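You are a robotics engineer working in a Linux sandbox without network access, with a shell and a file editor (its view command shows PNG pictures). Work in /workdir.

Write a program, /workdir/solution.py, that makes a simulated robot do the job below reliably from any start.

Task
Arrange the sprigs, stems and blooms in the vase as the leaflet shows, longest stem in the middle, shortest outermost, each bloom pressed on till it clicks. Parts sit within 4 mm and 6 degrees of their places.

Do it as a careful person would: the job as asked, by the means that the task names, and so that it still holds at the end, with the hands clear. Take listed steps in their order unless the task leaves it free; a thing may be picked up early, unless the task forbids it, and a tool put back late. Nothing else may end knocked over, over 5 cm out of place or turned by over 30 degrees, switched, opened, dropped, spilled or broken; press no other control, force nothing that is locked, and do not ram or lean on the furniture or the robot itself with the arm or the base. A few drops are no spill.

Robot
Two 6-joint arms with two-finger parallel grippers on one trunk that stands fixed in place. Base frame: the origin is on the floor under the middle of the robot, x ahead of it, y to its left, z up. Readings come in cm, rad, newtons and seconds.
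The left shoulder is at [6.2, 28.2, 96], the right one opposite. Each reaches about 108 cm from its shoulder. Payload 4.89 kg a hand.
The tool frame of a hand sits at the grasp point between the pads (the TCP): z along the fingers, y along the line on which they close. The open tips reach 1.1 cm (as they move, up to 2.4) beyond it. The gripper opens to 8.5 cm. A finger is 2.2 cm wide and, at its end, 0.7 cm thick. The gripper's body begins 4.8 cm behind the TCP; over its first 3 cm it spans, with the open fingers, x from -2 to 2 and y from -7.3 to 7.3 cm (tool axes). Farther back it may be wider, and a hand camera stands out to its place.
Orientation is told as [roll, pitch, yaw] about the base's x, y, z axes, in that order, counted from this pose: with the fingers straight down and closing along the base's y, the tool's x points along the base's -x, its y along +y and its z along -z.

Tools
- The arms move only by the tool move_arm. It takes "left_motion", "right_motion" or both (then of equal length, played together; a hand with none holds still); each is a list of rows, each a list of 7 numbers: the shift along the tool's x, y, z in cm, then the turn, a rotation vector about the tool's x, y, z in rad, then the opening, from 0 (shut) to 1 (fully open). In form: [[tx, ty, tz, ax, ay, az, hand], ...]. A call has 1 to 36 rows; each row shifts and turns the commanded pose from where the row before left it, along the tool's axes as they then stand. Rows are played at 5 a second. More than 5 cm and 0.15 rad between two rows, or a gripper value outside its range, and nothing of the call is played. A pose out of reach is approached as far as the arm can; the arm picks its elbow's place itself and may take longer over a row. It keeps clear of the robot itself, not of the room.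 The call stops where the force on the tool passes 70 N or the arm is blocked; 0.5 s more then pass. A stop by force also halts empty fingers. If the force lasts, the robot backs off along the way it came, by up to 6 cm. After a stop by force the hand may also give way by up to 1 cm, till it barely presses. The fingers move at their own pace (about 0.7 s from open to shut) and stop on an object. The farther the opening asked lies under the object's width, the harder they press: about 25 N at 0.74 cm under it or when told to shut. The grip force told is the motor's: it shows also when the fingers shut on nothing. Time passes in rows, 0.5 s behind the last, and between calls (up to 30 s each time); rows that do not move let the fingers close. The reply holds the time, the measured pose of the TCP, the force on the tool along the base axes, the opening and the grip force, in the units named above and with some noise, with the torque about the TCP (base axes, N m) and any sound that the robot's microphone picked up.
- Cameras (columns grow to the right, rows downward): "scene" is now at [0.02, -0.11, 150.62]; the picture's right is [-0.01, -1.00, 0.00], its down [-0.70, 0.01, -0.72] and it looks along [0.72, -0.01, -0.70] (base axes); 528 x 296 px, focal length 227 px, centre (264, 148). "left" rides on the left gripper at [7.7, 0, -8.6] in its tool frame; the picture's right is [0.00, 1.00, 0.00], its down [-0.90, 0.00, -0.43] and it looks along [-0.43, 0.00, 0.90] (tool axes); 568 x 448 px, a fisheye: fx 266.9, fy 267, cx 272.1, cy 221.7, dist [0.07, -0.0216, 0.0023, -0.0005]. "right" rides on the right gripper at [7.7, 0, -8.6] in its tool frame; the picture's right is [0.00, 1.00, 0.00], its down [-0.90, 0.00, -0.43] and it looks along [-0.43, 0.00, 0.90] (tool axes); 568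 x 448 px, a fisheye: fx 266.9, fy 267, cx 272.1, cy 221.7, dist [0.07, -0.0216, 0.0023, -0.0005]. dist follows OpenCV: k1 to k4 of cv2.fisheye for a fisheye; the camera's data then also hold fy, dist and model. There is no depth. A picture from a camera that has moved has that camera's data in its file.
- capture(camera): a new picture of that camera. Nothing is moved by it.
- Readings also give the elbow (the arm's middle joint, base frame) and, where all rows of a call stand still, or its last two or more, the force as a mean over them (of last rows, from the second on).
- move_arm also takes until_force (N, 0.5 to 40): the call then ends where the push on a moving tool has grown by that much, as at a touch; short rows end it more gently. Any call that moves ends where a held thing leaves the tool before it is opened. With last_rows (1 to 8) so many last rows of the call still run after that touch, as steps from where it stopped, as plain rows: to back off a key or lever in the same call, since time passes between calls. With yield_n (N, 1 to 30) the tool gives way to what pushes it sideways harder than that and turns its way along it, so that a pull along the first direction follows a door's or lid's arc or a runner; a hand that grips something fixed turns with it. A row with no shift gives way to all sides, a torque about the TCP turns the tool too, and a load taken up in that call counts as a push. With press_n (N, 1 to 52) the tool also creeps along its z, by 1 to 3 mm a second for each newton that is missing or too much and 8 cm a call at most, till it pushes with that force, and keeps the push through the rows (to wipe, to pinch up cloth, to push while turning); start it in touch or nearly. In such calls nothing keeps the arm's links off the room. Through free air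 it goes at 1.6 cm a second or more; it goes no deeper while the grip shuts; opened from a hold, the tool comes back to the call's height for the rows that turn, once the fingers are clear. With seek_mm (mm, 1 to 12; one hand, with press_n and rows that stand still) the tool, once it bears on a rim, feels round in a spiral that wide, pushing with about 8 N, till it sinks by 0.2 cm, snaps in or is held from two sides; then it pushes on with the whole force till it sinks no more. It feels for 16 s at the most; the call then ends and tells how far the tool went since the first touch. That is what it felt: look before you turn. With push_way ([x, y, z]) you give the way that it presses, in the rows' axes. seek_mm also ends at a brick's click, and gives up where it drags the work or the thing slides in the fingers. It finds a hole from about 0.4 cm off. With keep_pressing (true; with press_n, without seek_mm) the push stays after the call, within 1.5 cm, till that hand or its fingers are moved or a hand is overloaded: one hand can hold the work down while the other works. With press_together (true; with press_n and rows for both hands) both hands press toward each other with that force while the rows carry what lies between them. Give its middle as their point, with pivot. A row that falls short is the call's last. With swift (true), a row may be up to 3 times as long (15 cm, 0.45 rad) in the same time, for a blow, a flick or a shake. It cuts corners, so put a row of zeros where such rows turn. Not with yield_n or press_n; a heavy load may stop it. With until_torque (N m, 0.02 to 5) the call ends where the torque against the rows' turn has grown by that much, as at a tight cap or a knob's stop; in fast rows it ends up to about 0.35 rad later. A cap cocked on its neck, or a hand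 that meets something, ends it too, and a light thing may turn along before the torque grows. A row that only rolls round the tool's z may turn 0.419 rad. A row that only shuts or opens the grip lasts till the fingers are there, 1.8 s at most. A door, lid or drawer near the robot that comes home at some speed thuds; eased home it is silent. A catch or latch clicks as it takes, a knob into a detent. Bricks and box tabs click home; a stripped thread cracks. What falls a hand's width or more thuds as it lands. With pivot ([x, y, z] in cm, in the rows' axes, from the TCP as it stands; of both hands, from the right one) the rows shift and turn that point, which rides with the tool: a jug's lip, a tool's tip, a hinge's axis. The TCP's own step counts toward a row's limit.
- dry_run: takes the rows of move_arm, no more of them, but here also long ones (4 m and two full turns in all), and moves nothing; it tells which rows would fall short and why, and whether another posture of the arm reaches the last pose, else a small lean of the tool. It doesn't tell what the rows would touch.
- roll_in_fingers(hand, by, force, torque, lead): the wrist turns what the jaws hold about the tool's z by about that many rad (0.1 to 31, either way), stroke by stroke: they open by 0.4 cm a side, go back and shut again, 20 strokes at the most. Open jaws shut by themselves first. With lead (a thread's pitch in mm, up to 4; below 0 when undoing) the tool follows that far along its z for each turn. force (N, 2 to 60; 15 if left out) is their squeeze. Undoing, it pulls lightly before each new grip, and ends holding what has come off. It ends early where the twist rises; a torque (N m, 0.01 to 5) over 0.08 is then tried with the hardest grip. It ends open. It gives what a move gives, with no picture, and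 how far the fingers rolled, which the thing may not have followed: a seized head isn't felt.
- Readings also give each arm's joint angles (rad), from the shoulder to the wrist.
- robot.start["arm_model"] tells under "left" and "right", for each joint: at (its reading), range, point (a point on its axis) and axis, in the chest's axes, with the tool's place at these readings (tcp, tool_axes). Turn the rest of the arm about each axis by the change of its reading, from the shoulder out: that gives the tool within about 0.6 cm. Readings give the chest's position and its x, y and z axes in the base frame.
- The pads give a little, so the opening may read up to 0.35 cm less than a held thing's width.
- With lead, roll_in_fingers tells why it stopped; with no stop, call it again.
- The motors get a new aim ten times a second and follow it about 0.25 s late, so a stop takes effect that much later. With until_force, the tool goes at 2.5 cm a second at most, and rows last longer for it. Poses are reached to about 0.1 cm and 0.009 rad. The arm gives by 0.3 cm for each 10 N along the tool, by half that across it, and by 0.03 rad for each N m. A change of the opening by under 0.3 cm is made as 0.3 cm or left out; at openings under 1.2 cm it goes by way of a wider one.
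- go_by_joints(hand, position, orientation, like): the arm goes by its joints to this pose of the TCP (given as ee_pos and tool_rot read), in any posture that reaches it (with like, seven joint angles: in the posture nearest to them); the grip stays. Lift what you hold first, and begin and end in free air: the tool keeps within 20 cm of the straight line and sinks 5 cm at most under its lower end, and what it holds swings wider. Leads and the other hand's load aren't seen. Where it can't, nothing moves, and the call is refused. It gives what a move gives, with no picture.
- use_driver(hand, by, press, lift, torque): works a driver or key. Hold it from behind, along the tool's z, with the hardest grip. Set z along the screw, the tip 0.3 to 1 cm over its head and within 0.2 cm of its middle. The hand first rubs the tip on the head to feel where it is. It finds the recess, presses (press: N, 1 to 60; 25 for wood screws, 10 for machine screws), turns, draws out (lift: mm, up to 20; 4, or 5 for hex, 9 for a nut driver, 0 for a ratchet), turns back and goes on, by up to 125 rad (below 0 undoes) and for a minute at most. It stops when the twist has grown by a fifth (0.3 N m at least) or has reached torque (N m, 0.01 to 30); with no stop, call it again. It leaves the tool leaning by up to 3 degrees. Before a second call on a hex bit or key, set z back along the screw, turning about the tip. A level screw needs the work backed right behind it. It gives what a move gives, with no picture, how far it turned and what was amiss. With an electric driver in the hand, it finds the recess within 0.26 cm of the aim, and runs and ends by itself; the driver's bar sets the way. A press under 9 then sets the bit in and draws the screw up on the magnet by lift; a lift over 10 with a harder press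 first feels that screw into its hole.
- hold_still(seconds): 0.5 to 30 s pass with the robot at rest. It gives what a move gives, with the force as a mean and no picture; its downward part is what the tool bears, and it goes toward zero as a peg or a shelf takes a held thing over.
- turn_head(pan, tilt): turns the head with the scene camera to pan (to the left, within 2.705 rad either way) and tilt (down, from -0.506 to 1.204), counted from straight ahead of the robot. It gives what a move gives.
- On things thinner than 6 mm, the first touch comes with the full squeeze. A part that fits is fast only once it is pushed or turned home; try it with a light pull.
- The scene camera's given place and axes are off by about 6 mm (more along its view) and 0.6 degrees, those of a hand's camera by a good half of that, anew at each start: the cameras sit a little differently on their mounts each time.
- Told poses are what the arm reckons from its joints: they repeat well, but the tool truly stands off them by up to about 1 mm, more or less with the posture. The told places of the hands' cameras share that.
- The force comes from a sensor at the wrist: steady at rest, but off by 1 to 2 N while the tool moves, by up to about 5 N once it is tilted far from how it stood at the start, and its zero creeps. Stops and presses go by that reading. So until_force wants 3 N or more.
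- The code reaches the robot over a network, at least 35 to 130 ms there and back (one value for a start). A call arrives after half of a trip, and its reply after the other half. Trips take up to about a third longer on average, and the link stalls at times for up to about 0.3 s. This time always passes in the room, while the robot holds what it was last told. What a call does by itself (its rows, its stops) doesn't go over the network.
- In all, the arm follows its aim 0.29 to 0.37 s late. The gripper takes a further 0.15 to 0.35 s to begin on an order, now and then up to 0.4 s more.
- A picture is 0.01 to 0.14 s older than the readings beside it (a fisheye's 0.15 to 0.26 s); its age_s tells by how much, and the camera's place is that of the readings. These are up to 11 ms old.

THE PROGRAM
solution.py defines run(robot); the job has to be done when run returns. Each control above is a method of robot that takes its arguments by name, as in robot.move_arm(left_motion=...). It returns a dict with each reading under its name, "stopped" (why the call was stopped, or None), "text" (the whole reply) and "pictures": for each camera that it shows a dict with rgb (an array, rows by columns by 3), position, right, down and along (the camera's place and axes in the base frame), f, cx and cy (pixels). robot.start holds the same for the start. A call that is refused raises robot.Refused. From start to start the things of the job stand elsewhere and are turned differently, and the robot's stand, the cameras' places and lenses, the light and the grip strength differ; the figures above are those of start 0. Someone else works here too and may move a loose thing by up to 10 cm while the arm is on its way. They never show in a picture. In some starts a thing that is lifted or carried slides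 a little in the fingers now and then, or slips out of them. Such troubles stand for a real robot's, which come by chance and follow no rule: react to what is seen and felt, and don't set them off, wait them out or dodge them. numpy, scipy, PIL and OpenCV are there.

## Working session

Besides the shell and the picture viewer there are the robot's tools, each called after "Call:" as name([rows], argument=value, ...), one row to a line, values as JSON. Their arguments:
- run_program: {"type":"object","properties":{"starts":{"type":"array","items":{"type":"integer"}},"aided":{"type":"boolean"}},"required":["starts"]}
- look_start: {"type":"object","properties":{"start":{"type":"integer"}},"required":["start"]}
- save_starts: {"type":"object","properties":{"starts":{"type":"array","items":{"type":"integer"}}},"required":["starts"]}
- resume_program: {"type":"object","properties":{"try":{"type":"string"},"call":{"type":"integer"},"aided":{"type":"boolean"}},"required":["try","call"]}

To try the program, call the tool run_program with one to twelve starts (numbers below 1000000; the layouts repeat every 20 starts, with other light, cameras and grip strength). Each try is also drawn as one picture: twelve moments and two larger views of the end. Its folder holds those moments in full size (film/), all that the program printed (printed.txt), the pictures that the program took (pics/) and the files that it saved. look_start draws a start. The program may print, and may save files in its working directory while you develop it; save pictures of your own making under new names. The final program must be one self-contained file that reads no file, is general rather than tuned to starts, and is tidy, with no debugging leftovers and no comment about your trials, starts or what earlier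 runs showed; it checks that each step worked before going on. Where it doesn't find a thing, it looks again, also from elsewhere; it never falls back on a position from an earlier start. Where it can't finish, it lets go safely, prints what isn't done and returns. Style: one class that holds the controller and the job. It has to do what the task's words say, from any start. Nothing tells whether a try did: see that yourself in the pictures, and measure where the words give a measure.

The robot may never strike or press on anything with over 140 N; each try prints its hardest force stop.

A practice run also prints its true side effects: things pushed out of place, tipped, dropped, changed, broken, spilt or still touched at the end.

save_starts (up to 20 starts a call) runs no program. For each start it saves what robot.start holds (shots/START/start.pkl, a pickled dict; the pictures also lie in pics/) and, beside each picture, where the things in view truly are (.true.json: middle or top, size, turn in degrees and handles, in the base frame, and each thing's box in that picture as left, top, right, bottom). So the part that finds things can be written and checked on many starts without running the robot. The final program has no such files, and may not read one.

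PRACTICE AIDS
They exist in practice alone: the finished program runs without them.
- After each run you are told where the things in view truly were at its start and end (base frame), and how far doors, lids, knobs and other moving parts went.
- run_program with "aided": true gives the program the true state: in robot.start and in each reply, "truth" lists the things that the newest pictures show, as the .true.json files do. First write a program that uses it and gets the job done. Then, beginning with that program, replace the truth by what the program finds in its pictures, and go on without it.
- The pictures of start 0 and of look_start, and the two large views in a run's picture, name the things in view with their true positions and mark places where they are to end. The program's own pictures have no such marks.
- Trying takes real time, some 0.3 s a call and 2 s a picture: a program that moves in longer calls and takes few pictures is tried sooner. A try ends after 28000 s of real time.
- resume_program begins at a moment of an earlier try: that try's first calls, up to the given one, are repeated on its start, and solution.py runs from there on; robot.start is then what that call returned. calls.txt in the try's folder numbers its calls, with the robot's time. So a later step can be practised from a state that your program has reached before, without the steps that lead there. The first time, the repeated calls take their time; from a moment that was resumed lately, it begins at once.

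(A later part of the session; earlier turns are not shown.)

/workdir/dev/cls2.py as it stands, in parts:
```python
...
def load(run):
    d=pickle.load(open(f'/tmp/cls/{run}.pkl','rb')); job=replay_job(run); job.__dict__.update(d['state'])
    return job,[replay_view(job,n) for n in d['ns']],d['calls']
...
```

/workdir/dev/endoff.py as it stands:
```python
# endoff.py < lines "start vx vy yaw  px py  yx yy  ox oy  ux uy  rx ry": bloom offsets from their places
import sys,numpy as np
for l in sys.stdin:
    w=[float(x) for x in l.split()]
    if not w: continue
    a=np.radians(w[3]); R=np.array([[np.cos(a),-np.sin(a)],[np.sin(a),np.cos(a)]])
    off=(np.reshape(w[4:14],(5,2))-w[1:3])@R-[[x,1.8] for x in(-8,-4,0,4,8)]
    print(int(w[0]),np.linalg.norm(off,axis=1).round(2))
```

Call:
run_program(starts=[100,103,104,105,107,110,113,114,112,121,137,139], aided=false)

```text
start 100: the program ran to its end; ended at 1388 s after 587 calls; force stops 0; side effects: none; picture: runs/035_start100/film.png
truly, at the start (base frame, cm): blue and white vase middle [69.3, 3.6, 77.2], turned -105.0 degrees; short flower stem middle [83.2, 29.0, 76.4], turned -97.0 degrees; medium flower stem middle [84.8, 42.4, 76.4], turned -97.0 degrees; long flower stem middle [83.7, 33.4, 76.4], turned -97.0 degrees; medium flower stem middle [82.7, 24.5, 76.4], turned -97.0 degrees; short flower stem middle [84.3, 37.9, 76.4], turned -97.0 degrees; leaf sprig middle [89.3, -11.7, 75.2], turned 142.0 degrees; leaf sprig middle [80.1, -18.2, 75.6], turned -145.0 degrees; leaf sprig middle [85.5, -31.4, 80.3], turned -130.0 degrees; pink bloom middle [77.8, -30.8, 76.8], turned 124.0 degrees; yellow bloom middle [65.7, -13.7, 75.9], turned -6.0 degrees; orange bloom middle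 [72.0, -9.1, 76.6], turned 27.0 degrees; purple bloom middle [70.0, -31.5, 76.8], turned 180.0 degrees; red bloom middle [68.7, -22.6, 76.8], turned 4.0 degrees; bloom board middle [77.5, -23.5, 75.5], turned -90.0 degrees; stem board middle [83.7, 33.4, 75.2], turned -97.0 degrees
truly, at the end (base frame, cm): blue and white vase middle [69.3, 3.6, 77.2], turned -105.0 degrees; short flower stem middle [69.0, -4.5, 82.1], turned -120.0 degrees; medium flower stem middle [70.1, -0.8, 83.6], turned -67.0 degrees; long flower stem middle [71.0, 3.1, 85.1], turned -32.0 degrees; medium flower stem middle [72.1, 7.0, 83.6], turned -40.0 degrees; short flower stem middle [73.1, 10.8, 82.1], turned 163.0 degrees; leaf sprig middle [65.8, -1.9, 82.0], turned 104.0 degrees; leaf sprig middle [68.3, 9.6, 81.9], turned 36.0 degrees; leaf sprig middle [67.2, 4.4, 81.9], turned -101.0 degrees; pink bloom middle [73.2, 10.8, 88.9], turned 172.0 degrees; yellow bloom middle [72.1, 7.0, 91.9], turned 23.0 degrees; orange bloom middle [71.0, 3.1, 94.9], turned -82.0 degrees; purple bloom middle [70.1, -0.9, 91.9], turned -158.0 degrees; red bloom middle [69.0, -4.5, 88.9], turned 121.0 degrees
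All parts are in their places.

start 103: the program ran to its end; ended at 1618 s after 678 calls; force stops 0; side effects: none; picture: runs/035_start103/film.png
truly, at the start (base frame, cm): blue and white vase middle [85.3, 10.5, 77.2], turned 39.0 degrees; short flower stem middle [91.0, 32.5, 76.4], turned -89.0 degrees; medium flower stem middle [90.9, 46.0, 76.4], turned -89.0 degrees; long flower stem middle [91.0, 37.0, 76.4], turned -89.0 degrees; medium flower stem middle [91.1, 28.0, 76.4], turned -89.0 degrees; short flower stem middle [91.0, 41.5, 76.4], turned -89.0 degrees; leaf sprig middle [94.9, -10.8, 75.2], turned -79.0 degrees; leaf sprig middle [88.5, -14.3, 77.7], turned -77.0 degrees; leaf sprig middle [90.5, -26.4, 80.3], turned -130.0 degrees; pink bloom middle [83.6, -26.1, 76.8], turned -84.0 degrees; yellow bloom middle [73.9, -7.8, 76.8], turned -142.0 degrees; orange bloom middle [82.0, -14.5, 76.8], turned -180.0 degrees; purple bloom middle [72.7, -29.4, 76.8], turned -137.0 degrees; red bloom middle [72.6, -17.9, 76.8], turned -146.0 degrees; bloom board middle [82.5, -18.5, 75.5], turned -90.0 degrees
truly, at the end (base frame, cm): blue and white vase middle [85.3, 10.5, 77.2], turned 39.0 degrees; short flower stem middle [90.4, 17.0, 82.1], turned -88.0 degrees; medium flower stem middle [81.0, 9.5, 83.6], turned -176.0 degrees; long flower stem middle [84.1, 11.8, 85.1], turned -105.0 degrees; medium flower stem middle [87.4, 14.4, 83.6], turned -73.0 degrees; short flower stem middle [78.0, 6.8, 82.1], turned -71.0 degrees; leaf sprig middle [91.3, 12.7, 82.0], turned -88.0 degrees; leaf sprig middle [82.3, 5.3, 82.0], turned -105.0 degrees; leaf sprig middle [86.8, 9.1, 81.9], turned -126.0 degrees; pink bloom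 middle [78.0, 6.8, 88.9], turned -74.0 degrees; yellow bloom middle [81.0, 9.5, 91.9], turned -133.0 degrees; orange bloom middle [84.1, 11.7, 94.9], turned -163.0 degrees; purple bloom middle [87.4, 14.3, 91.9], turned -106.0 degrees; red bloom middle [90.4, 17.0, 88.9], turned -130.0 degrees
All parts are in their places.

start 104: the program ran to its end; ended at 1965 s after 728 calls; force stops 0; side effects: sl sprig0 on the floor; picture: runs/035_start104/film.png
truly, at the start (base frame, cm): blue and white vase middle [79.0, 0.3, 77.2], turned 7.0 degrees; short flower stem middle [88.7, 38.5, 76.4], turned -92.0 degrees; medium flower stem middle [89.3, 52.0, 76.4], turned -92.0 degrees; long flower stem middle [88.9, 43.0, 76.4], turned -92.0 degrees; medium flower stem middle [88.5, 34.0, 76.4], turned -92.0 degrees; short flower stem middle [89.1, 47.5, 76.4], turned -92.0 degrees; leaf sprig middle [94.2, 0.1, 75.2], turned 80.0 degrees; leaf sprig middle [90.1, -18.6, 80.4], turned -155.0 degrees; leaf sprig middle [90.5, -26.4, 80.3], turned -130.0 degrees; pink bloom middle [82.0, -22.5, 76.8], turned 180.0 degrees; yellow bloom middle [75.0, -10.5, 76.8], turned 180.0 degrees; orange bloom middle [82.8, -11.4, 76.8], turned -106.0 degrees; purple bloom middle [72.3, -31.9, 75.9], turned -112.0 degrees; red bloom middle [72.7, -19.8, 76.8], turned 69.0 degrees
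truly, at the end (base frame, cm): blue and white vase middle [79.0, 0.3, 77.2], turned 7.0 degrees; short flower stem middle [88.7, 38.5, 76.4], turned -92.0 degrees; medium flower stem middle [89.3, 52.0, 76.4], turned -92.0 degrees; long flower stem middle [88.9, 43.0, 76.4], turned -92.0 degrees; medium flower stem middle [88.5, 34.0, 76.4], turned -92.0 degrees; short flower stem middle [89.1, 47.5, 76.4], turned -92.0 degrees; leaf sprig middle [37.7, 8.9, 0.7], turned 97.0 degrees; leaf sprig middle [73.6, -2.5, 81.9], turned -140.0 degrees; leaf sprig middle [79.5, -1.4, 81.9], turned -114.0 degrees; pink bloom middle [81.7, -22.5, 76.8], turned 180.0 degrees; yellow bloom middle [74.8, -10.5, 76.8], turned 180.0 degrees; orange bloom middle [82.6, -11.4, 76.8], turned -106.0 degrees; purple bloom middle [72.3, -31.9, 75.9], turned -112.0 degrees; red bloom middle [72.4, -19.8, 76.8], turned 69.0 degrees
Not done: sprig not in its place; short stem not in its place; short stem not in its place; pink bloom not in its place; red bloom not in its place; medium stem not in its place; medium stem not in its place; yellow bloom not in its place; purple bloom not in its place; long stem not in its place; orange bloom not in its place

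start 105: the program ran to its end; ended at 1710 s after 698 calls; force stops 0; side effects: none; picture: runs/035_start105/film.png
truly, at the start (base frame, cm): blue and white vase middle [74.3, 1.0, 77.2], turned -165.0 degrees; short flower stem middle [83.9, 29.2, 76.4], turned -102.0 degrees; medium flower stem middle [86.6, 42.4, 76.4], turned -102.0 degrees; long flower stem middle [84.8, 33.6, 76.4], turned -102.0 degrees; medium flower stem middle [83.0, 24.7, 76.4], turned -102.0 degrees; short flower stem middle [85.7, 38.0, 76.4], turned -102.0 degrees; leaf sprig middle [90.5, -12.8, 75.2], turned 94.0 degrees; leaf sprig middle [78.0, -25.5, 75.6], turned 72.0 degrees; leaf sprig middle [85.5, -31.4, 80.3], turned -130.0 degrees; pink bloom middle [77.0, -27.5, 76.8], turned 180.0 degrees; yellow bloom middle [65.3, -14.7, 75.6], turned -143.0 degrees; orange bloom middle [76.3, -13.0, 76.4], turned 30.0 degrees; purple bloom middle [68.5, -36.1, 75.9], turned 126.0 degrees; red bloom middle [68.3, -23.0, 76.4], turned 173.0 degrees; stem board middle [84.8, 33.6, 75.2], turned -102.0 degrees; bloom board middle [77.5, -23.5, 75.5], turned -90.0 degrees
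truly, at the end (base frame, cm): blue and white vase middle [74.3, 1.0, 77.2], turned -165.0 degrees; short flower stem middle [67.1, -2.9, 82.1], turned -111.0 degrees; medium flower stem middle [70.9, -1.9, 83.6], turned -90.0 degrees; long flower stem middle [74.8, -0.8, 85.1], turned -97.0 degrees; medium flower stem middle [78.6, 0.2, 83.6], turned -165.0 degrees; short flower stem middle [82.5, 1.3, 82.1], turned -67.0 degrees; leaf sprig middle [68.0, 1.4, 82.0], turned 124.0 degrees; leaf sprig middle [79.8, 4.6, 82.0], turned -165.0 degrees; leaf sprig middle [73.6, 3.6, 81.9], turned -95.0 degrees; pink bloom middle [82.5, 1.2, 88.9], turned -166.0 degrees; yellow bloom middle [78.6, 0.2, 91.9], turned -1.0 degrees; orange bloom middle [74.8, -0.8, 94.9], turned -72.0 degrees; purple bloom middle [70.9, -1.9, 91.9], turned 157.0 degrees; red bloom middle [67.1, -2.8, 88.9], turned 137.0 degrees
All parts are in their places.

start 107: the program ran to its end; ended at 1491 s after 602 calls; force stops 0; side effects: none; picture: runs/035_start107/film.png
truly, at the start (base frame, cm): blue and white vase middle [78.7, 7.2, 77.2], turned 137.0 degrees; short flower stem middle [81.7, 35.6, 76.4], turned -106.0 degrees; medium flower stem middle [85.4, 48.6, 76.4], turned -106.0 degrees; long flower stem middle [82.9, 40.0, 76.4], turned -106.0 degrees; medium flower stem middle [80.4, 31.3, 76.4], turned -106.0 degrees; short flower stem middle [84.2, 44.3, 76.4], turned -106.0 degrees; leaf sprig middle [79.1, -9.1, 75.6], turned 132.0 degrees; leaf sprig middle [86.1, -23.6, 80.4], turned -152.0 degrees; leaf sprig middle [86.9, -31.4, 80.3], turned -127.0 degrees; pink bloom middle [78.2, -28.0, 76.8], turned -177.0 degrees; yellow bloom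 middle [67.6, -15.5, 76.8], turned 142.0 degrees; orange bloom middle [77.8, -20.0, 76.8], turned -177.0 degrees; purple bloom middle [70.3, -33.6, 76.8], turned -81.0 degrees; red bloom middle [67.9, -23.7, 76.8], turned -2.0 degrees; stem board middle [82.9, 40.0, 75.2], turned -106.0 degrees; bloom board middle [78.5, -24.0, 75.5], turned -87.0 degrees
truly, at the end (base frame, cm): blue and white vase middle [78.7, 7.2, 77.2], turned 137.0 degrees; short flower stem middle [71.6, 11.2, 82.1], turned -144.0 degrees; medium flower stem middle [74.5, 8.5, 83.6], turned 24.0 degrees; long flower stem middle [77.5, 5.9, 85.1], turned 172.0 degrees; medium flower stem middle [80.4, 3.1, 83.6], turned -71.0 degrees; short flower stem middle [83.3, 0.4, 82.1], turned -75.0 degrees; leaf sprig middle [75.9, 13.0, 82.0], turned -107.0 degrees; leaf sprig middle [84.8, 4.7, 81.9], turned -155.0 degrees; leaf sprig middle [80.3, 9.1, 81.9], turned -104.0 degrees; pink bloom middle [83.3, 0.4, 88.9], turned -154.0 degrees; yellow bloom middle [80.3, 3.0, 91.9], turned 158.0 degrees; orange bloom middle [77.5, 5.9, 94.9], turned -160.0 degrees; purple bloom middle [74.6, 8.5, 91.9], turned -48.0 degrees; red bloom middle [71.6, 11.2, 88.9], turned 29.0 degrees
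All parts are in their places.

start 110: the program ran to its end; ended at 1607 s after 676 calls; force stops 0; side effects: none; picture: runs/035_start110/film.png
truly, at the start (base frame, cm): blue and white vase middle [72.3, 13.9, 77.2], turned -154.0 degrees; short flower stem middle [78.2, 43.2, 76.4], turned -99.0 degrees; medium flower stem middle [80.3, 56.6, 76.4], turned -99.0 degrees; long flower stem middle [78.9, 47.7, 76.4], turned -99.0 degrees; medium flower stem middle [77.5, 38.8, 76.4], turned -99.0 degrees; short flower stem middle [79.6, 52.1, 76.4], turned -99.0 degrees; leaf sprig middle [89.4, 8.7, 75.2], turned 80.0 degrees; leaf sprig middle [78.1, -7.8, 75.6], turned -130.0 degrees; leaf sprig middle [84.3, -22.0, 80.3], turned -131.0 degrees; pink bloom middle [76.7, -20.4, 76.8], turned -173.0 degrees; yellow bloom middle [68.8, -7.5, 76.8], turned 92.0 degrees; orange bloom middle [77.5, 0.8, 75.5], turned -23.0 degrees; purple bloom middle [67.3, -25.6, 76.8], turned -8.0 degrees; red bloom middle [66.3, -15.0, 76.8], turned -78.0 degrees; bloom board middle [76.5, -13.9, 75.5], turned -91.0 degrees; stem board middle [78.9, 47.7, 75.2], turned -99.0 degrees
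truly, at the end (base frame, cm): blue and white vase middle [72.3, 13.9, 77.2], turned -154.0 degrees; short flower stem middle [80.2, 15.8, 82.1], turned -108.0 degrees; medium flower stem middle [69.5, 10.4, 83.6], turned -112.0 degrees; long flower stem middle [73.1, 12.3, 85.1], turned -65.0 degrees; medium flower stem middle [76.6, 14.0, 83.6], turned -118.0 degrees; short flower stem middle [65.9, 8.8, 82.1], turned -148.0 degrees; leaf sprig middle [66.0, 13.1, 82.0], turned 81.0 degrees; leaf sprig middle [76.3, 18.4, 81.9], turned 18.0 degrees; leaf sprig middle [71.4, 16.4, 81.9], turned -94.0 degrees; pink bloom middle [80.3, 15.7, 88.9], turned -113.0 degrees; yellow bloom middle [76.6, 14.0, 91.9], turned 111.0 degrees; orange bloom middle [73.1, 12.3, 94.9], turned -87.0 degrees; purple bloom middle [69.5, 10.4, 91.9], turned 18.0 degrees; red bloom middle [65.9, 8.7, 88.9], turned -68.0 degrees
All parts are in their places.

start 113: the program ran to its end; ended at 2325 s after 952 calls; force stops 0; side effects: none; picture: runs/035_start113/film.png
truly, at the start (base frame, cm): blue and white vase middle [72.8, 5.2, 77.2], turned 171.0 degrees; short flower stem middle [78.7, 31.4, 76.4], turned -93.0 degrees; medium flower stem middle [79.4, 44.9, 76.4], turned -93.0 degrees; long flower stem middle [78.9, 35.9, 76.4], turned -93.0 degrees; medium flower stem middle [78.4, 27.0, 76.4], turned -93.0 degrees; short flower stem middle [79.1, 40.4, 76.4], turned -93.0 degrees; leaf sprig middle [94.3, -9.0, 75.2], turned 139.0 degrees; leaf sprig middle [85.2, -24.0, 80.4], turned -154.0 degrees; leaf sprig middle [85.8, -31.8, 80.3], turned -129.0 degrees; pink bloom middle [77.2, -28.1, 76.8], turned -179.0 degrees; yellow bloom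 middle [77.9, -10.9, 75.9], turned -177.0 degrees; orange bloom middle [70.4, -14.0, 76.8], turned -108.0 degrees; purple bloom middle [67.3, -37.9, 75.5], turned -113.0 degrees; red bloom middle [67.2, -29.2, 76.8], turned -2.0 degrees; bloom board middle [77.7, -24.1, 75.5], turned -89.0 degrees
truly, at the end (base frame, cm): blue and white vase middle [72.8, 5.2, 77.2], turned 171.0 degrees; short flower stem middle [64.6, 4.6, 82.1], turned -73.0 degrees; medium flower stem middle [76.5, 2.7, 83.6], turned 172.0 degrees; long flower stem middle [72.6, 3.5, 85.1], turned -127.0 degrees; medium flower stem middle [68.5, 4.1, 83.6], turned -76.0 degrees; short flower stem middle [80.4, 2.1, 82.1], turned -120.0 degrees; leaf sprig middle [67.0, 8.2, 82.0], turned 24.0 degrees; leaf sprig middle [79.4, 6.6, 81.9], turned -140.0 degrees; leaf sprig middle [73.3, 7.8, 81.9], turned -102.0 degrees; pink bloom middle [80.4, 2.1, 88.9], turned -149.0 degrees; yellow bloom middle [76.4, 2.7, 91.9], turned -164.0 degrees; orange bloom middle [72.7, 3.5, 94.9], turned -87.0 degrees; purple bloom middle [68.5, 4.2, 91.9], turned 35.0 degrees; red bloom middle [64.6, 4.6, 88.9], turned 21.0 degrees; stem board middle [78.9, 36.1, 75.2], turned -93.0 degrees
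All parts are in their places.

start 114: the program ran to its end; ended at 2034 s after 841 calls; force stops 0; side effects: none; picture: runs/035_start114/film.png
truly, at the start (base frame, cm): blue and white vase middle [78.5, 12.7, 77.2], turned -152.0 degrees; short flower stem middle [89.9, 36.1, 76.4], turned -99.0 degrees; medium flower stem middle [92.0, 49.4, 76.4], turned -99.0 degrees; long flower stem middle [90.6, 40.5, 76.4], turned -99.0 degrees; medium flower stem middle [89.3, 31.7, 76.4], turned -99.0 degrees; short flower stem middle [91.3, 45.0, 76.4], turned -99.0 degrees; leaf sprig middle [99.1, -9.3, 75.2], turned -46.0 degrees; leaf sprig middle [91.1, -19.3, 80.4], turned -155.0 degrees; leaf sprig middle [91.5, -27.1, 80.3], turned -130.0 degrees; pink bloom middle [83.1, -23.3, 76.8], turned -180.0 degrees; yellow bloom middle [74.8, -5.9, 75.5], turned 175.0 degrees; orange bloom middle [83.0, -15.3, 76.8], turned -180.0 degrees; purple bloom middle [81.8, -7.8, 76.8], turned -79.0 degrees; red bloom middle [73.5, -19.5, 76.8], turned 160.0 degrees
truly, at the end (base frame, cm): blue and white vase middle [78.5, 12.7, 77.2], turned -152.0 degrees; short flower stem middle [72.4, 7.3, 82.1], turned -107.0 degrees; medium flower stem middle [82.9, 12.9, 83.6], turned -88.0 degrees; long flower stem middle [79.4, 11.1, 85.1], turned -87.0 degrees; medium flower stem middle [75.9, 9.2, 83.6], turned -116.0 degrees; short flower stem middle [86.5, 15.0, 82.1], turned -85.0 degrees; leaf sprig middle [72.1, 12.3, 81.9], turned -64.0 degrees; leaf sprig middle [77.9, 14.8, 81.9], turned -151.0 degrees; leaf sprig middle [82.9, 17.1, 81.9], turned 129.0 degrees; pink bloom middle [86.5, 14.9, 88.9], turned -144.0 degrees; yellow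 bloom middle [82.9, 12.9, 91.9], turned -161.0 degrees; orange bloom middle [79.5, 11.0, 94.9], turned -161.0 degrees; purple bloom middle [75.9, 9.1, 91.9], turned -65.0 degrees; red bloom middle [72.5, 7.4, 88.9], turned -172.0 degrees
All parts are in their places.

start 112: the program ran to its end; ended at 1156 s after 500 calls; force stops 0; side effects: none; picture: runs/035_start112/film.png
truly, at the start (base frame, cm): blue and white vase middle [77.3, 4.3, 77.2], turned -108.0 degrees; short flower stem middle [82.4, 34.4, 76.4], turned -95.0 degrees; medium flower stem middle [83.6, 47.9, 76.4], turned -95.0 degrees; long flower stem middle [82.8, 38.9, 76.4], turned -95.0 degrees; medium flower stem middle [81.9, 29.9, 76.4], turned -95.0 degrees; short flower stem middle [83.2, 43.4, 76.4], turned -95.0 degrees; leaf sprig middle [92.3, -0.3, 75.2], turned -21.0 degrees; leaf sprig middle [85.1, -23.6, 80.4], turned -155.0 degrees; leaf sprig middle [85.5, -31.4, 80.3], turned -130.0 degrees; pink bloom middle [77.0, -27.5, 76.8], turned 180.0 degrees; yellow bloom middle [66.8, -11.9, 76.8], turned -164.0 degrees; orange bloom middle [77.0, -19.5, 76.8], turned 180.0 degrees; purple bloom middle [73.5, -34.2, 76.8], turned -176.0 degrees; red bloom middle [64.2, -23.0, 75.5], turned 12.0 degrees; stem board middle [82.8, 38.9, 75.2], turned -95.0 degrees; bloom board middle [77.5, -23.5, 75.5], turned -90.0 degrees
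truly, at the end (base frame, cm): blue and white vase middle [77.3, 4.3, 77.2], turned -108.0 degrees; short flower stem middle [81.5, 11.3, 82.1], turned 160.0 degrees; medium flower stem middle [77.7, -0.1, 83.6], turned -18.0 degrees; long flower stem middle [79.1, 3.7, 85.1], turned -44.0 degrees; medium flower stem middle [80.2, 7.5, 83.6], turned -45.0 degrees; short flower stem middle [76.6, -3.9, 82.1], turned -84.0 degrees; leaf sprig middle [73.0, -0.5, 81.9], turned -51.0 degrees; leaf sprig middle [77.0, 10.5, 82.0], turned 89.0 degrees; leaf sprig middle [75.2, 5.4, 81.9], turned -109.0 degrees; pink bloom middle [81.5, 11.3, 88.9], turned -153.0 degrees; yellow bloom middle [80.2, 7.5, 91.9], turned -145.0 degrees; orange bloom middle [79.1, 3.7, 94.9], turned -168.0 degrees; purple bloom middle [77.7, -0.1, 91.9], turned -140.0 degrees; red bloom middle [76.6, -3.9, 88.9], turned 160.0 degrees
All parts are in their places.

start 121: the program ran to its end; ended at 1700 s after 720 calls; force stops 0; side effects: none; picture: runs/035_start121/film.png
truly, at the start (base frame, cm): blue and white vase middle [85.8, 9.7, 77.2], turned -39.0 degrees; short flower stem middle [96.2, 38.4, 76.4], turned -74.0 degrees; medium flower stem middle [92.4, 51.3, 76.4], turned -74.0 degrees; long flower stem middle [94.9, 42.7, 76.4], turned -74.0 degrees; medium flower stem middle [97.4, 34.0, 76.4], turned -74.0 degrees; short flower stem middle [93.7, 47.0, 76.4], turned -74.0 degrees; leaf sprig middle [99.1, -4.5, 75.2], turned 7.0 degrees; leaf sprig middle [95.2, -18.1, 80.4], turned -159.0 degrees; leaf sprig middle [95.1, -25.9, 80.3], turned -134.0 degrees; pink bloom middle [86.9, -21.4, 76.8], turned 176.0 degrees; yellow bloom middle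 [78.0, -6.0, 76.8], turned -148.0 degrees; orange bloom middle [87.4, -13.5, 76.8], turned 176.0 degrees; purple bloom middle [83.5, -28.2, 76.8], turned -172.0 degrees; red bloom middle [75.3, -15.4, 75.5], turned 73.0 degrees
truly, at the end (base frame, cm): blue and white vase middle [85.8, 9.7, 77.2], turned -39.0 degrees; short flower stem middle [93.1, 6.1, 82.1], turned -93.0 degrees; medium flower stem middle [83.9, 13.6, 83.6], turned -52.0 degrees; long flower stem middle [86.9, 11.1, 85.1], turned -64.0 degrees; medium flower stem middle [90.0, 8.6, 83.6], turned -111.0 degrees; short flower stem middle [80.7, 16.2, 82.1], turned -108.0 degrees; leaf sprig middle [89.0, 4.0, 82.0], turned 46.0 degrees; leaf sprig middle [80.0, 11.4, 81.9], turned 141.0 degrees; leaf sprig middle [84.7, 8.1, 81.9], turned -165.0 degrees; pink bloom middle [80.7, 16.3, 88.9], turned -149.0 degrees; yellow bloom middle [83.9, 13.6, 91.9], turned -136.0 degrees; orange bloom middle [86.9, 11.1, 94.9], turned -171.0 degrees; purple bloom middle [89.9, 8.6, 91.9], turned -143.0 degrees; red bloom middle [93.1, 6.1, 88.9], turned -123.0 degrees
All parts are in their places.

start 137: the program ran to its end; ended at 1997 s after 839 calls; force stops 0; side effects: none; picture: runs/035_start137/film.png
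truly, at the start (base frame, cm): blue and white vase middle [83.2, 11.5, 77.2], turned -41.0 degrees; short flower stem middle [94.7, 35.5, 76.4], turned -87.0 degrees; medium flower stem middle [93.9, 49.0, 76.4], turned -87.0 degrees; long flower stem middle [94.4, 40.0, 76.4], turned -87.0 degrees; medium flower stem middle [95.0, 31.0, 76.4], turned -87.0 degrees; short flower stem middle [94.2, 44.5, 76.4], turned -87.0 degrees; leaf sprig middle [103.6, 7.3, 75.2], turned 117.0 degrees; leaf sprig middle [91.0, -12.8, 75.6], turned 3.0 degrees; leaf sprig middle [95.6, -26.4, 80.3], turned -130.0 degrees; pink bloom middle [86.9, -24.8, 76.8], turned 98.0 degrees; yellow bloom middle [80.1, -10.5, 76.8], turned 180.0 degrees; orange bloom middle [87.1, -14.5, 76.8], turned -179.0 degrees; purple bloom middle [75.3, -26.9, 75.9], turned 45.0 degrees; red bloom middle [76.9, -18.2, 76.8], turned 120.0 degrees
truly, at the end (base frame, cm): blue and white vase middle [83.2, 11.5, 77.2], turned -41.0 degrees; short flower stem middle [78.4, 18.0, 82.1], turned -107.0 degrees; medium flower stem middle [81.5, 15.4, 83.6], turned -16.0 degrees; long flower stem middle [84.3, 12.8, 85.1], turned -96.0 degrees; medium flower stem middle [87.5, 10.3, 83.6], turned -114.0 degrees; short flower stem middle [90.4, 7.7, 82.1], turned -80.0 degrees; leaf sprig middle [86.8, 5.9, 81.9], turned 177.0 degrees; leaf sprig middle [77.3, 14.1, 81.9], turned -77.0 degrees; leaf sprig middle [81.9, 10.1, 81.9], turned -129.0 degrees; pink bloom middle [78.4, 18.0, 88.9], turned 132.0 degrees; yellow bloom middle [81.5, 15.4, 91.9], turned -161.0 degrees; orange bloom middle [84.3, 12.9, 94.9], turned -160.0 degrees; purple bloom middle [87.5, 10.4, 91.9], turned 69.0 degrees;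 red bloom middle [90.4, 7.7, 88.9], turned 139.0 degrees
All parts are in their places.

start 139: the program ran to its end; ended at 2008 s after 849 calls; force stops 0; side effects: none; picture: runs/035_start139/film.png
truly, at the start (base frame, cm): blue and white vase middle [80.2, 10.8, 77.2], turned 147.0 degrees; short flower stem middle [82.2, 45.4, 76.4], turned -91.0 degrees; medium flower stem middle [82.6, 58.9, 76.4], turned -91.0 degrees; long flower stem middle [82.3, 49.9, 76.4], turned -91.0 degrees; medium flower stem middle [82.1, 40.9, 76.4], turned -91.0 degrees; short flower stem middle [82.4, 54.4, 76.4], turned -91.0 degrees; leaf sprig middle [78.5, -1.5, 75.6], turned 78.0 degrees; leaf sprig middle [85.1, -13.6, 80.4], turned -155.0 degrees; leaf sprig middle [85.5, -21.4, 80.3], turned -130.0 degrees; pink bloom middle [77.0, -17.5, 76.8], turned 180.0 degrees; yellow bloom middle [67.4, -4.0, 76.8], turned 115.0 degrees; orange bloom middle [76.6, -24.6, 76.8], turned -29.0 degrees; purple bloom middle [68.3, -25.2, 76.8], turned -150.0 degrees; red bloom middle [70.0, -13.5, 76.8], turned 180.0 degrees; bloom board middle [77.5, -13.5, 75.5], turned -90.0 degrees
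truly, at the end (base frame, cm): blue and white vase middle [80.2, 10.8, 77.2], turned 147.0 degrees; short flower stem middle [72.5, 13.6, 82.1], turned -127.0 degrees; medium flower stem middle [82.6, 7.0, 83.6], turned -121.0 degrees; long flower stem middle [79.3, 9.2, 85.1], turned -121.0 degrees; medium flower stem middle [75.9, 11.5, 83.6], turned -140.0 degrees; short flower stem middle [86.0, 4.9, 82.1], turned -37.0 degrees; leaf sprig middle [76.4, 15.6, 82.0], turned 60.0 degrees; leaf sprig middle [86.7, 9.5, 82.0], turned -164.0 degrees; leaf sprig middle [81.9, 12.8, 81.9], turned -156.0 degrees; pink bloom middle [86.0, 4.9, 88.9], turned -168.0 degrees; yellow bloom middle [82.6, 7.0, 91.9], turned 125.0 degrees; orange bloom middle [79.3, 9.1, 94.9], turned -10.0 degrees; purple bloom middle [75.9, 11.6, 91.9], turned -134.0 degrees; red bloom middle [72.6, 13.6, 88.9], turned -159.0 degrees
All parts are in their places.
```

```bash
cd /workdir && cat > /tmp/e35.txt <<'EOF'
100 69.3 3.6 -105 73.2 10.8 72.1 7.0 71.0 3.1 70.1 -0.9 69.0 -4.5
103 85.3 10.5 39 78.0 6.8 81.0 9.5 84.1 11.7 87.4 14.3 90.4 17.0
105 74.3 1.0 -165 82.5 1.2 78.6 0.2 74.8 -0.8 70.9 -1.9 67.1 -2.8
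107 78.7 7.2 137 83.3 0.4 80.3 3.0 77.5 5.9 74.6 8.5 71.6 11.2
110 72.3 13.9 -154 80.3 15.7 76.6 14.0 73.1 12.3 69.5 10.4 65.9 8.7
113 72.8 5.2 171 80.4 2.1 76.4 2.7 72.7 3.5 68.5 4.2 64.6 4.6
114 78.5 12.7 -152 86.5 14.9 82.9 12.9 79.5 11.0 75.9 9.1 72.5 7.4
112 77.3 4.3 -108 81.5 11.3 80.2 7.5 79.1 3.7 77.7 -0.1 76.6 -3.9
121 85.8 9.7 -39 80.7 16.3 83.9 13.6 86.9 11.1 89.9 8.6 93.1 6.1
137 83.2 11.5 -41 78.4 18.0 81.5 15.4 84.3 12.9 87.5 10.4 90.4 7.7
139 80.2 10.8 147 86.0 4.9 82.6 7.0 79.3 9.1 75.9 11.6 72.6 13.6
EOF
python3 dev/endoff.py < /tmp/e35.txt; head -150 runs/035_start104/calls.txt | awk '{printf "%s:%s:%s  ", $1,$2,substr($4,1,3)} END{print ""}'; ls runs/035_start104/pics/*.png | xargs -n1 basename | head -70 | tr '\n' ' '; ls runs/035_start104/film
```

```text
100 [0.11 0.03 0.05 0.2  0.1 ]
103 [0.08 0.13 0.21 0.17 0.07]
105 [0.13 0.1  0.07 0.13 0.06]
107 [0.04 0.18 0.03 0.12 0.14]
110 [0.09 0.09 0.02 0.13 0.08]
113 [0.07 0.12 0.2  0.17 0.08]
114 [0.1  0.09 0.19 0.16 0.22]
112 [0.05 0.07 0.1  0.09 0.07]
121 [0.17 0.08 0.03 0.14 0.06]
137 [0.12 0.16 0.09 0.19 0.09]
139 [0.08 0.11 0.21 0.14 0.1 ]
1:1.7:mov  2:3.4:mov  3:5.7:mov  4:5.8:cap  5:8.6:mov  6:8.7:cap  7:12.0:mov  8:12.1:cap  9:16.9:mov  10:17.0:cap  11:19.0:mov  12:19.1:cap  13:24.6:mov  14:27.6:mov  15:27.7:cap  16:30.3:mov  17:30.4:cap  18:33.6:mov  19:33.7:cap  20:38.5:mov  21:38.6:cap  22:43.5:mov  23:43.6:cap  24:46.0:mov  25:46.1:cap  26:48.5:mov  27:51.0:mov  28:51.1:cap  29:53.8:mov  30:53.9:cap  31:61.4:mov  32:61.5:cap  33:64.2:mov  34:64.2:cap  35:66.7:mov  36:66.8:cap  37:69.4:mov  38:71.9:mov  39:72.0:cap  40:74.6:mov  41:74.7:cap  42:78.3:mov  43:78.4:cap  44:111.8:mov  45:111.9:cap  46:114.8:mov  47:116.1:mov  48:117.8:mov  49:121.7:mov  50:125.3:mov  51:125.4:cap  52:130.2:mov  53:130.3:cap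  54:133.5:mov  55:134.4:mov  56:135.7:mov  57:137.0:mov  58:138.3:mov  59:139.6:mov  60:140.9:mov  61:143.4:mov  62:145.3:mov  63:146.6:mov  64:148.3:mov  65:148.4:cap  66:149.9:mov  67:155.0:mov  68:155.1:cap  69:158.0:mov  70:159.5:mov  71:161.3:mov  72:164.4:mov  73:167.7:mov  74:167.8:cap  75:174.9:mov  76:175.1:cap  77:179.2:mov  78:180.1:mov  79:181.4:mov  80:182.7:mov  81:185.2:mov  82:187.1:mov  83:188.2:mov  84:189.9:mov  85:190.0:cap  86:197.6:mov  87:197.7:cap  88:200.9:mov  89:202.6:mov  90:204.0:mov  91:205.7:mov  92:209.7:mov  93:212.4:mov  94:212.5:cap  95:215.9:mov  96:219.9:mov  97:220.0:cap  98:221.7:mov  99:222.9:mov  100:226.7:mov  101:229.7:mov  102:229.8:cap  103:232.4:mov  104:232.5:cap  105:236.5:mov  106:236.6:cap  107:247.0:mov  108:247.1:cap  109:250.1:mov  110:251.5:mov  111:253.0:mov  112:254.7:mov  113:257.0:mov  114:258.6:mov  115:260.1:mov  116:263.1:mov  117:263.2:cap  118:266.8:mov  119:266.9:cap  120:269.1:mov  121:269.2:cap  122:276.9:mov  123:280.1:mov  124:280.2:cap  125:282.6:mov  126:282.7:cap  127:285.5:mov  128:285.6:cap  129:294.8:mov  130:298.4:mov  131:298.5:cap  132:300.9:mov  133:301.0:cap  134:305.3:mov  135:305.4:cap  136:312.2:mov  137:312.3:cap  138:314.7:mov  139:314.8:cap  140:317.1:mov  141:317.2:cap  142:325.5:mov  143:325.6:cap  144:328.3:mov  145:328.4:cap  146:331.4:mov  147:331.5:cap  148:342.3:mov  149:345.2:mov  150:345.4:cap  
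000_left.png 000_right.png 000_scene.png 005_left.png 007_left.png 010_left.png 012_left.png 015_left.png 019_right.png 022_right.png 024_right.png 027_right.png 029_right.png 032_right.png 036_left.png 038_left.png 041_left.png 043_left.png 046_left.png 050_right.png 052_right.png 055_right.png 058_right.png 066_left.png 068_left.png 082_right.png 086_right.png 094_left.png 096_left.png 107_right.png 109_right.png 118_left.png 121_left.png 127_left.png 129_left.png 131_left.png 134_left.png 144_left.png 146_left.png 148_left.png 152_right.png 154_right.png 156_right.png 160_left.png 162_left.png 164_left.png 167_left.png 169_left.png 171_left.png 173_left.png 175_left.png 178_left.png 181_right.png 183_right.png 186_right.png 188_right.png 190_right.png 192_right.png 196_left.png 198_left.png 200_left.png 203_left.png 205_left.png 207_left.png 211_right.png 213_right.png 215_right.png 217_right.png 219_right.png 221_right.png 00_0s.png
01_51s.png
02_118s.png
03_190s.png
04_277s.png
05_455s.png
06_644s.png
07_941s.png
08_1112s.png
09_1375s.png
10_1620s.png
11_1965s.pngxargs: basename: terminated by signal 13
```

View /workdir/runs/035_start104/film.png

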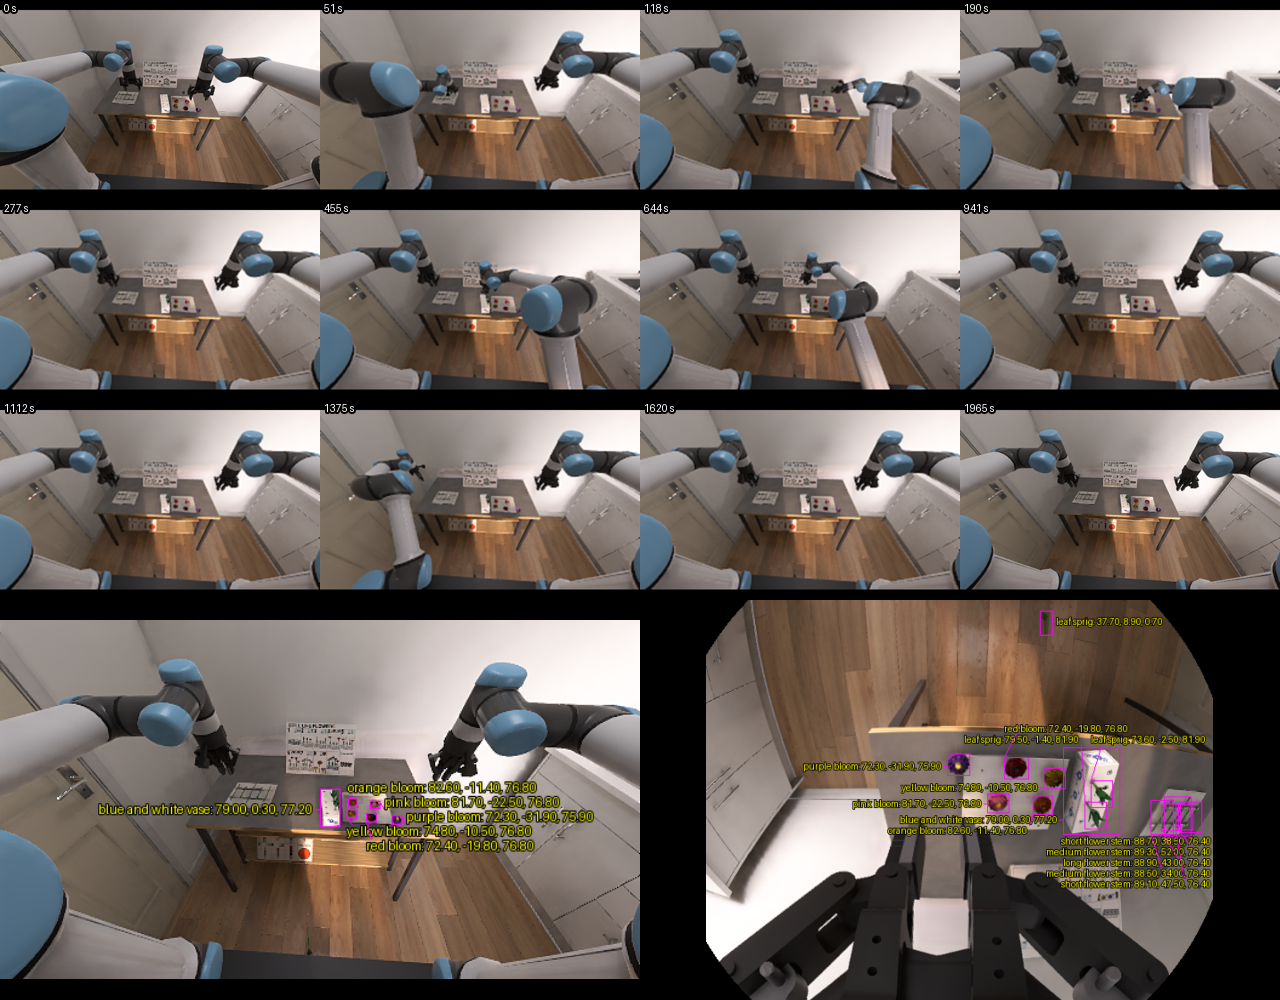

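```bash
cd /workdir && python3 - <<'EOF'
import cv2,glob,json,numpy as np,os
d='runs/035_start104/pics/'
ns=['121_left','127_left','129_left','131_left','134_left','144_left','146_left','148_left','152_right']
ims=[]
for n in ns:
    j=json.load(open(d+n+'.json')); print(n,{k:(np.round(v,2).tolist() if isinstance(v,list) else v) for k,v in j.items() if k in('position','along','time','time_s','age_s')})
    im=cv2.imread(d+n+'.png'); cv2.putText(im,n,(5,20),0,.7,(0,255,255),2); ims.append(im)
cv2.imwrite('/tmp/m104.png',np.vstack([np.hstack(ims[i:i+3]) for i in (0,3,6)]))
EOF
sed -n 1505,1675p solution.py
```

```text
121_left {'position': [84.14, 20.54, 98.09], 'along': [-0.47, 0.28, -0.84], 'age_s': 0.195}
127_left {'position': [76.33, 17.12, 105.96], 'along': [0.16, 0.15, -0.97], 'age_s': 0.178}
129_left {'position': [79.68, 40.07, 98.03], 'along': [0.0, -0.38, -0.93], 'age_s': 0.196}
131_left {'position': [60.15, 20.49, 98.35], 'along': [0.74, -0.01, -0.67], 'age_s': 0.181}
134_left {'position': [71.6, 17.83, 92.49], 'along': [0.01, 0.02, -1.0], 'age_s': 0.171}
144_left {'position': [64.75, 14.39, 102.77], 'along': [0.51, -0.17, -0.85], 'age_s': 0.179}
146_left {'position': [81.75, 24.11, 102.79], 'along': [-0.17, -0.51, -0.85], 'age_s': 0.186}
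148_left {'position': [82.07, 6.77, 109.86], 'along': [-0.17, 0.09, -0.98], 'age_s': 0.17}
152_right {'position': [66.65, -7.07, 103.22], 'along': [0.45, 0.28, -0.85], 'age_s': 0.182}
            row, column = np.unravel_index(index, total.shape)
            arms = self.arm_balls(giver, giving[row]), self.arm_balls(OTHER[giver], waiting[row, column], FULL_GAP / 3)
            if all(self.from_things(arm)[0] > 2 * MARGIN for arm in arms) and self.links_apart(*arms)[0] > 2 * MARGIN:
                return giving[row]
        return None

    def plan_pick(self, part):
        """The cheapest way to a part's place: its cost, and the hand and the tool's pose that pick the part."""
        grips, awkward, insecure = self.grips(part)
        part.grips, part.put_costs, picks = grips, {}, []
        for hand in HANDS:
            part.put_costs[hand] = awkward + insecure
            if not part.roughly:
                part.put_costs[hand] += self.put_costs(hand, part, grips, self.mouth_of(part))[1].min(1)
            tools, costs = self.pick_costs(hand, part, grips)
            costs += insecure[:, None] + self.random.uniform(0, 0.05, costs.shape)
            picks += [(row.min(), hand, index, tools[index, row.argmin()]) for index, row in enumerate(costs)]
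        direct = [(cost + part.put_costs[hand][index], hand, tool) for cost, hand, index, tool in picks]
        best = min(direct, key=lambda way: way[0])
        for cost, hand, index, tool in sorted(picks, key=lambda pick: pick[0])[:30]:
            onward = part.put_costs[OTHER[hand]]
            if cost + HAND_OVER_COST + onward.min() < best[0] - 0.1:
                cost += HAND_OVER_COST + self.takings(part, grips[index], grips, onward)[1].min(initial=np.inf)
                best = min(best, (cost, hand, tool), key=lambda way: way[0])
        return best

    # ---------------------------------------------------------------- picking and handing over

    def fingers_on(self, hand, part):
        """Whether a hand's shut fingers stand as far apart as a part is wide."""
        least = 3.9 if part.kind == "bloom" and not part.roughly else 0.17
        return least < self.gap(hand) < self.width(part) + 0.45 + part.roughly

    def holds(self, hand):
        """Whether a hand still has its part. One that has slipped out is noted as lost."""
        part = self.held[hand]
        if part and not self.fingers_on(hand, part):
            self.release(hand)
        return self.held[hand] is not None

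    def frame_held(self, hand):
        return self.tool(hand) @ self.held[hand].in_hand

    def close_on(self, hand, part, tool):
        """Moves the open hand to a pose, or down to what lies just under it, and shuts it. Tells if it has the part."""
        self.slide(hand, tool, 1.0, until_force=7)
        if norm((self.tool(hand) - tool)[:3, 3]) < 0.6:
            if self.from_fixtures(self.arm_balls(hand, self.joints(hand), load=False))[0] < 0.25:
                self.slide(hand, shifted(self.tool(hand), -0.5 * UP), 0.06, until_force=TOUCH_FORCE)
            self.set_gap(hand, 0)
            if self.fingers_on(hand, part):
                return True
            self.set_gap(hand, self.width(part) + JAW_PLAY)
        self.withdraw(hand)
        return False

    def take_hold(self, hand, part, frame):
        """Takes note of a part that the fingers have shut on and so brought into their middle."""
        in_hand, flat = np.linalg.inv(self.tool(hand)) @ frame, np.array([1.0, 0.0, 1.0])
        if part.kind == "bloom":
            part.in_hand = shifted(in_hand, -on_axis(in_hand, CUP_MIDDLE)[1] * LEFT)
        else:
            part.in_hand = line_frame(in_hand[:3, 3] * flat, unit(in_hand[:3, 2] * flat))
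        self.held[hand] = part

    def withdraw(self, hand):
        self.slide(hand, self.backed(self.tool(hand), APPROACH), 1.2)

    def release(self, hand):
        """Opens a hand, well clear of the leaves if there is room. Its part's place is unknown afterwards."""
        part, gap = self.held[hand], self.width(self.held[hand]) + JAW_PLAY / 2
        for wider in (1.9, 2.6, 3.3, 4.0) * (part.kind == "sprig"):
            stages = [(self.backed(self.tool(hand)[None], back), wider, 0.3, 0) for back in (0, 2.5, APPROACH)]
            if np.isfinite(self.stage_costs(hand, part, stages)[0]):
                gap = max(gap, wider)
        self.set_gap(hand, gap)
        part.last_seen = on_axis(self.frame_held(hand), part.length / 2)
        self.held[hand] = part.in_hand = None

    def pick(self, part):
        """Picks up a part, or a like one that lies better. Gives the hand that has it, or None."""
        alike = [other for other in self.loose() if other.name == part.name and other.frame is not None]
        alike.sort(key=lambda other: -on_axis(other.frame, other.length)[2])
        for other in alike:
            part.frame, other.frame = other.frame, part.frame
            cost, hand, tool = self.plan_pick(part)
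            if np.isfinite(cost):
                break
            part.frame, other.frame = other.frame, part.frame
        else:
            return None
        self.set_gap(hand, self.width(part) + JAW_PLAY)
        if not self.bring_to(hand, self.backed(tool, APPROACH)) or self.forget_moved([self.take(hand)], [part]):
            return None
        frame = part.frame
        self.forget(part)
        if not self.close_on(hand, part, tool):
            return None
        self.take_hold(hand, part, frame)
        self.slide(hand, shifted(self.tool(hand), LIFT * UP), 1.2)
        return hand

    def hand_over(self, giver):
        """Passes a part to the other hand, in a grip with which that hand can put it."""
        part, taker = self.held[giver], OTHER[giver]
        relative, costs = self.takings(part, part.in_hand, part.grips, part.put_costs[taker])
        place = self.meeting_place(giver, part, relative, costs) if len(costs) else None
        if place is None or not self.bring(giver, place):
            return False
        frame = self.frame_held(giver)
        points = on_axis(frame, np.linspace(0, STALK if part.kind == "sprig" else part.length, 8))
        views = self.look(taker, points, 2, (-10, 15, 40, 65), (15, 21), axis=frame[:3, 2])
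        frame = self.measure_held(views, giver)
        if frame is not None:
            part.in_hand = np.linalg.inv(self.tool(giver)) @ frame
            relative, costs = self.takings(part, part.in_hand, part.grips, part.put_costs[taker])
        if not self.holds(giver) or not len(costs):
            return False
        opened, tools = self.width(part) + JAW_PLAY, self.tool(giver) @ relative
        stages = [(self.backed(tools, back), opened, 1, 2) for back in (0, APPROACH)]
        costs = costs + self.stage_costs(taker, part, stages)
        live = np.isfinite(costs)
        arms = self.arm_balls(taker, self.inverse(taker, tools[live])), self.arm_balls(giver, self.joints(giver))
        costs[live] += np.where(self.links_apart(*arms) > MARGIN, 0, np.inf)
        tool = tools[costs.argmin()]
        waiting = self.inverse(taker, self.backed(tool, APPROACH))[0]
        self.set_gap(taker, opened)
        if not np.isfinite(costs.min()) or not self.travel({taker: waiting}):
            return False
        if not self.close_on(taker, part, tool):
            tried = np.linalg.inv(tool) @ self.frame_held(giver)
            part.put_costs[taker] += 3 * (norm((part.grips - tried)[:, :3, 3]) < 1)
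            return False
        self.take_hold(taker, part, self.frame_held(giver))
        self.held[giver] = None
        self.set_gap(giver, opened)
        self.withdraw(giver)
        self.set_gap(giver, IDLE_GAP)
        return True

    # ---------------------------------------------------------------- getting parts out of tight spots

    def lay_down(self, hand):
        """Lays a held part on a free spot of the table from which it can be picked up again."""
        part, count, uniform = self.held[hand], 6000, self.random.uniform
        awry = 1.5 * uniform(-1, 1, count) ** 7
        tilts = self.random.choice(RESTS[part.kind], count) + awry
        frames = pose(turn(np.outer(uniform(0, 2 * np.pi, count), UP)) @ turn(np.outer(tilts, LEFT)),
                      uniform([62, -35, 0], [100, 45, 0], (count, 3)))
        balls = self.part_balls(part, frames)
        frames[:, 2, 3] = self.table + 0.45 - (balls[..., 2] - balls[..., 3]).min(1)
        balls[..., 2] = self.table + BOARD_TOP / 2
        room = np.minimum(self.leeway(balls), self.over_table(balls).min(1))
        costs = 6 * np.abs(awry) - 0.5 * np.minimum(room, 5) + 0.05 * balls[..., 0].max(1)
        frames, costs = frames[room > 1.5], costs[room > 1.5]
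        tools = self.around(frames[:, None], part.in_hand[None])
        stages = [(shifted(tools, rise * UP), self.width(part) + JAW_PLAY, 0.1, 0.4) for rise in (0, LIFT)]
        costs = costs[:, None] + self.stage_costs(hand, part, stages)
        options = []
        for index in cheapest(costs.min(1), 8):
            laid = changed(part, frame=shifted(frames[index], -0.3 * UP), roughly=False)
            options.append((costs[index].min() + min(self.plan_pick(laid)[0], 12), tools[index, costs[index].argmin()]))
        for _, tool in sorted(options, key=lambda option: option[0]):
            if self.holds(hand) and self.bring_to(hand, shifted(tool, LIFT * UP)):
                self.slide(hand, shifted(tool, -UP), 0.5, until_force=4)
                break
        if self.held[hand]:
            self.release(hand)
            self.withdraw(hand)

    def plan_shove(self, rod):
```

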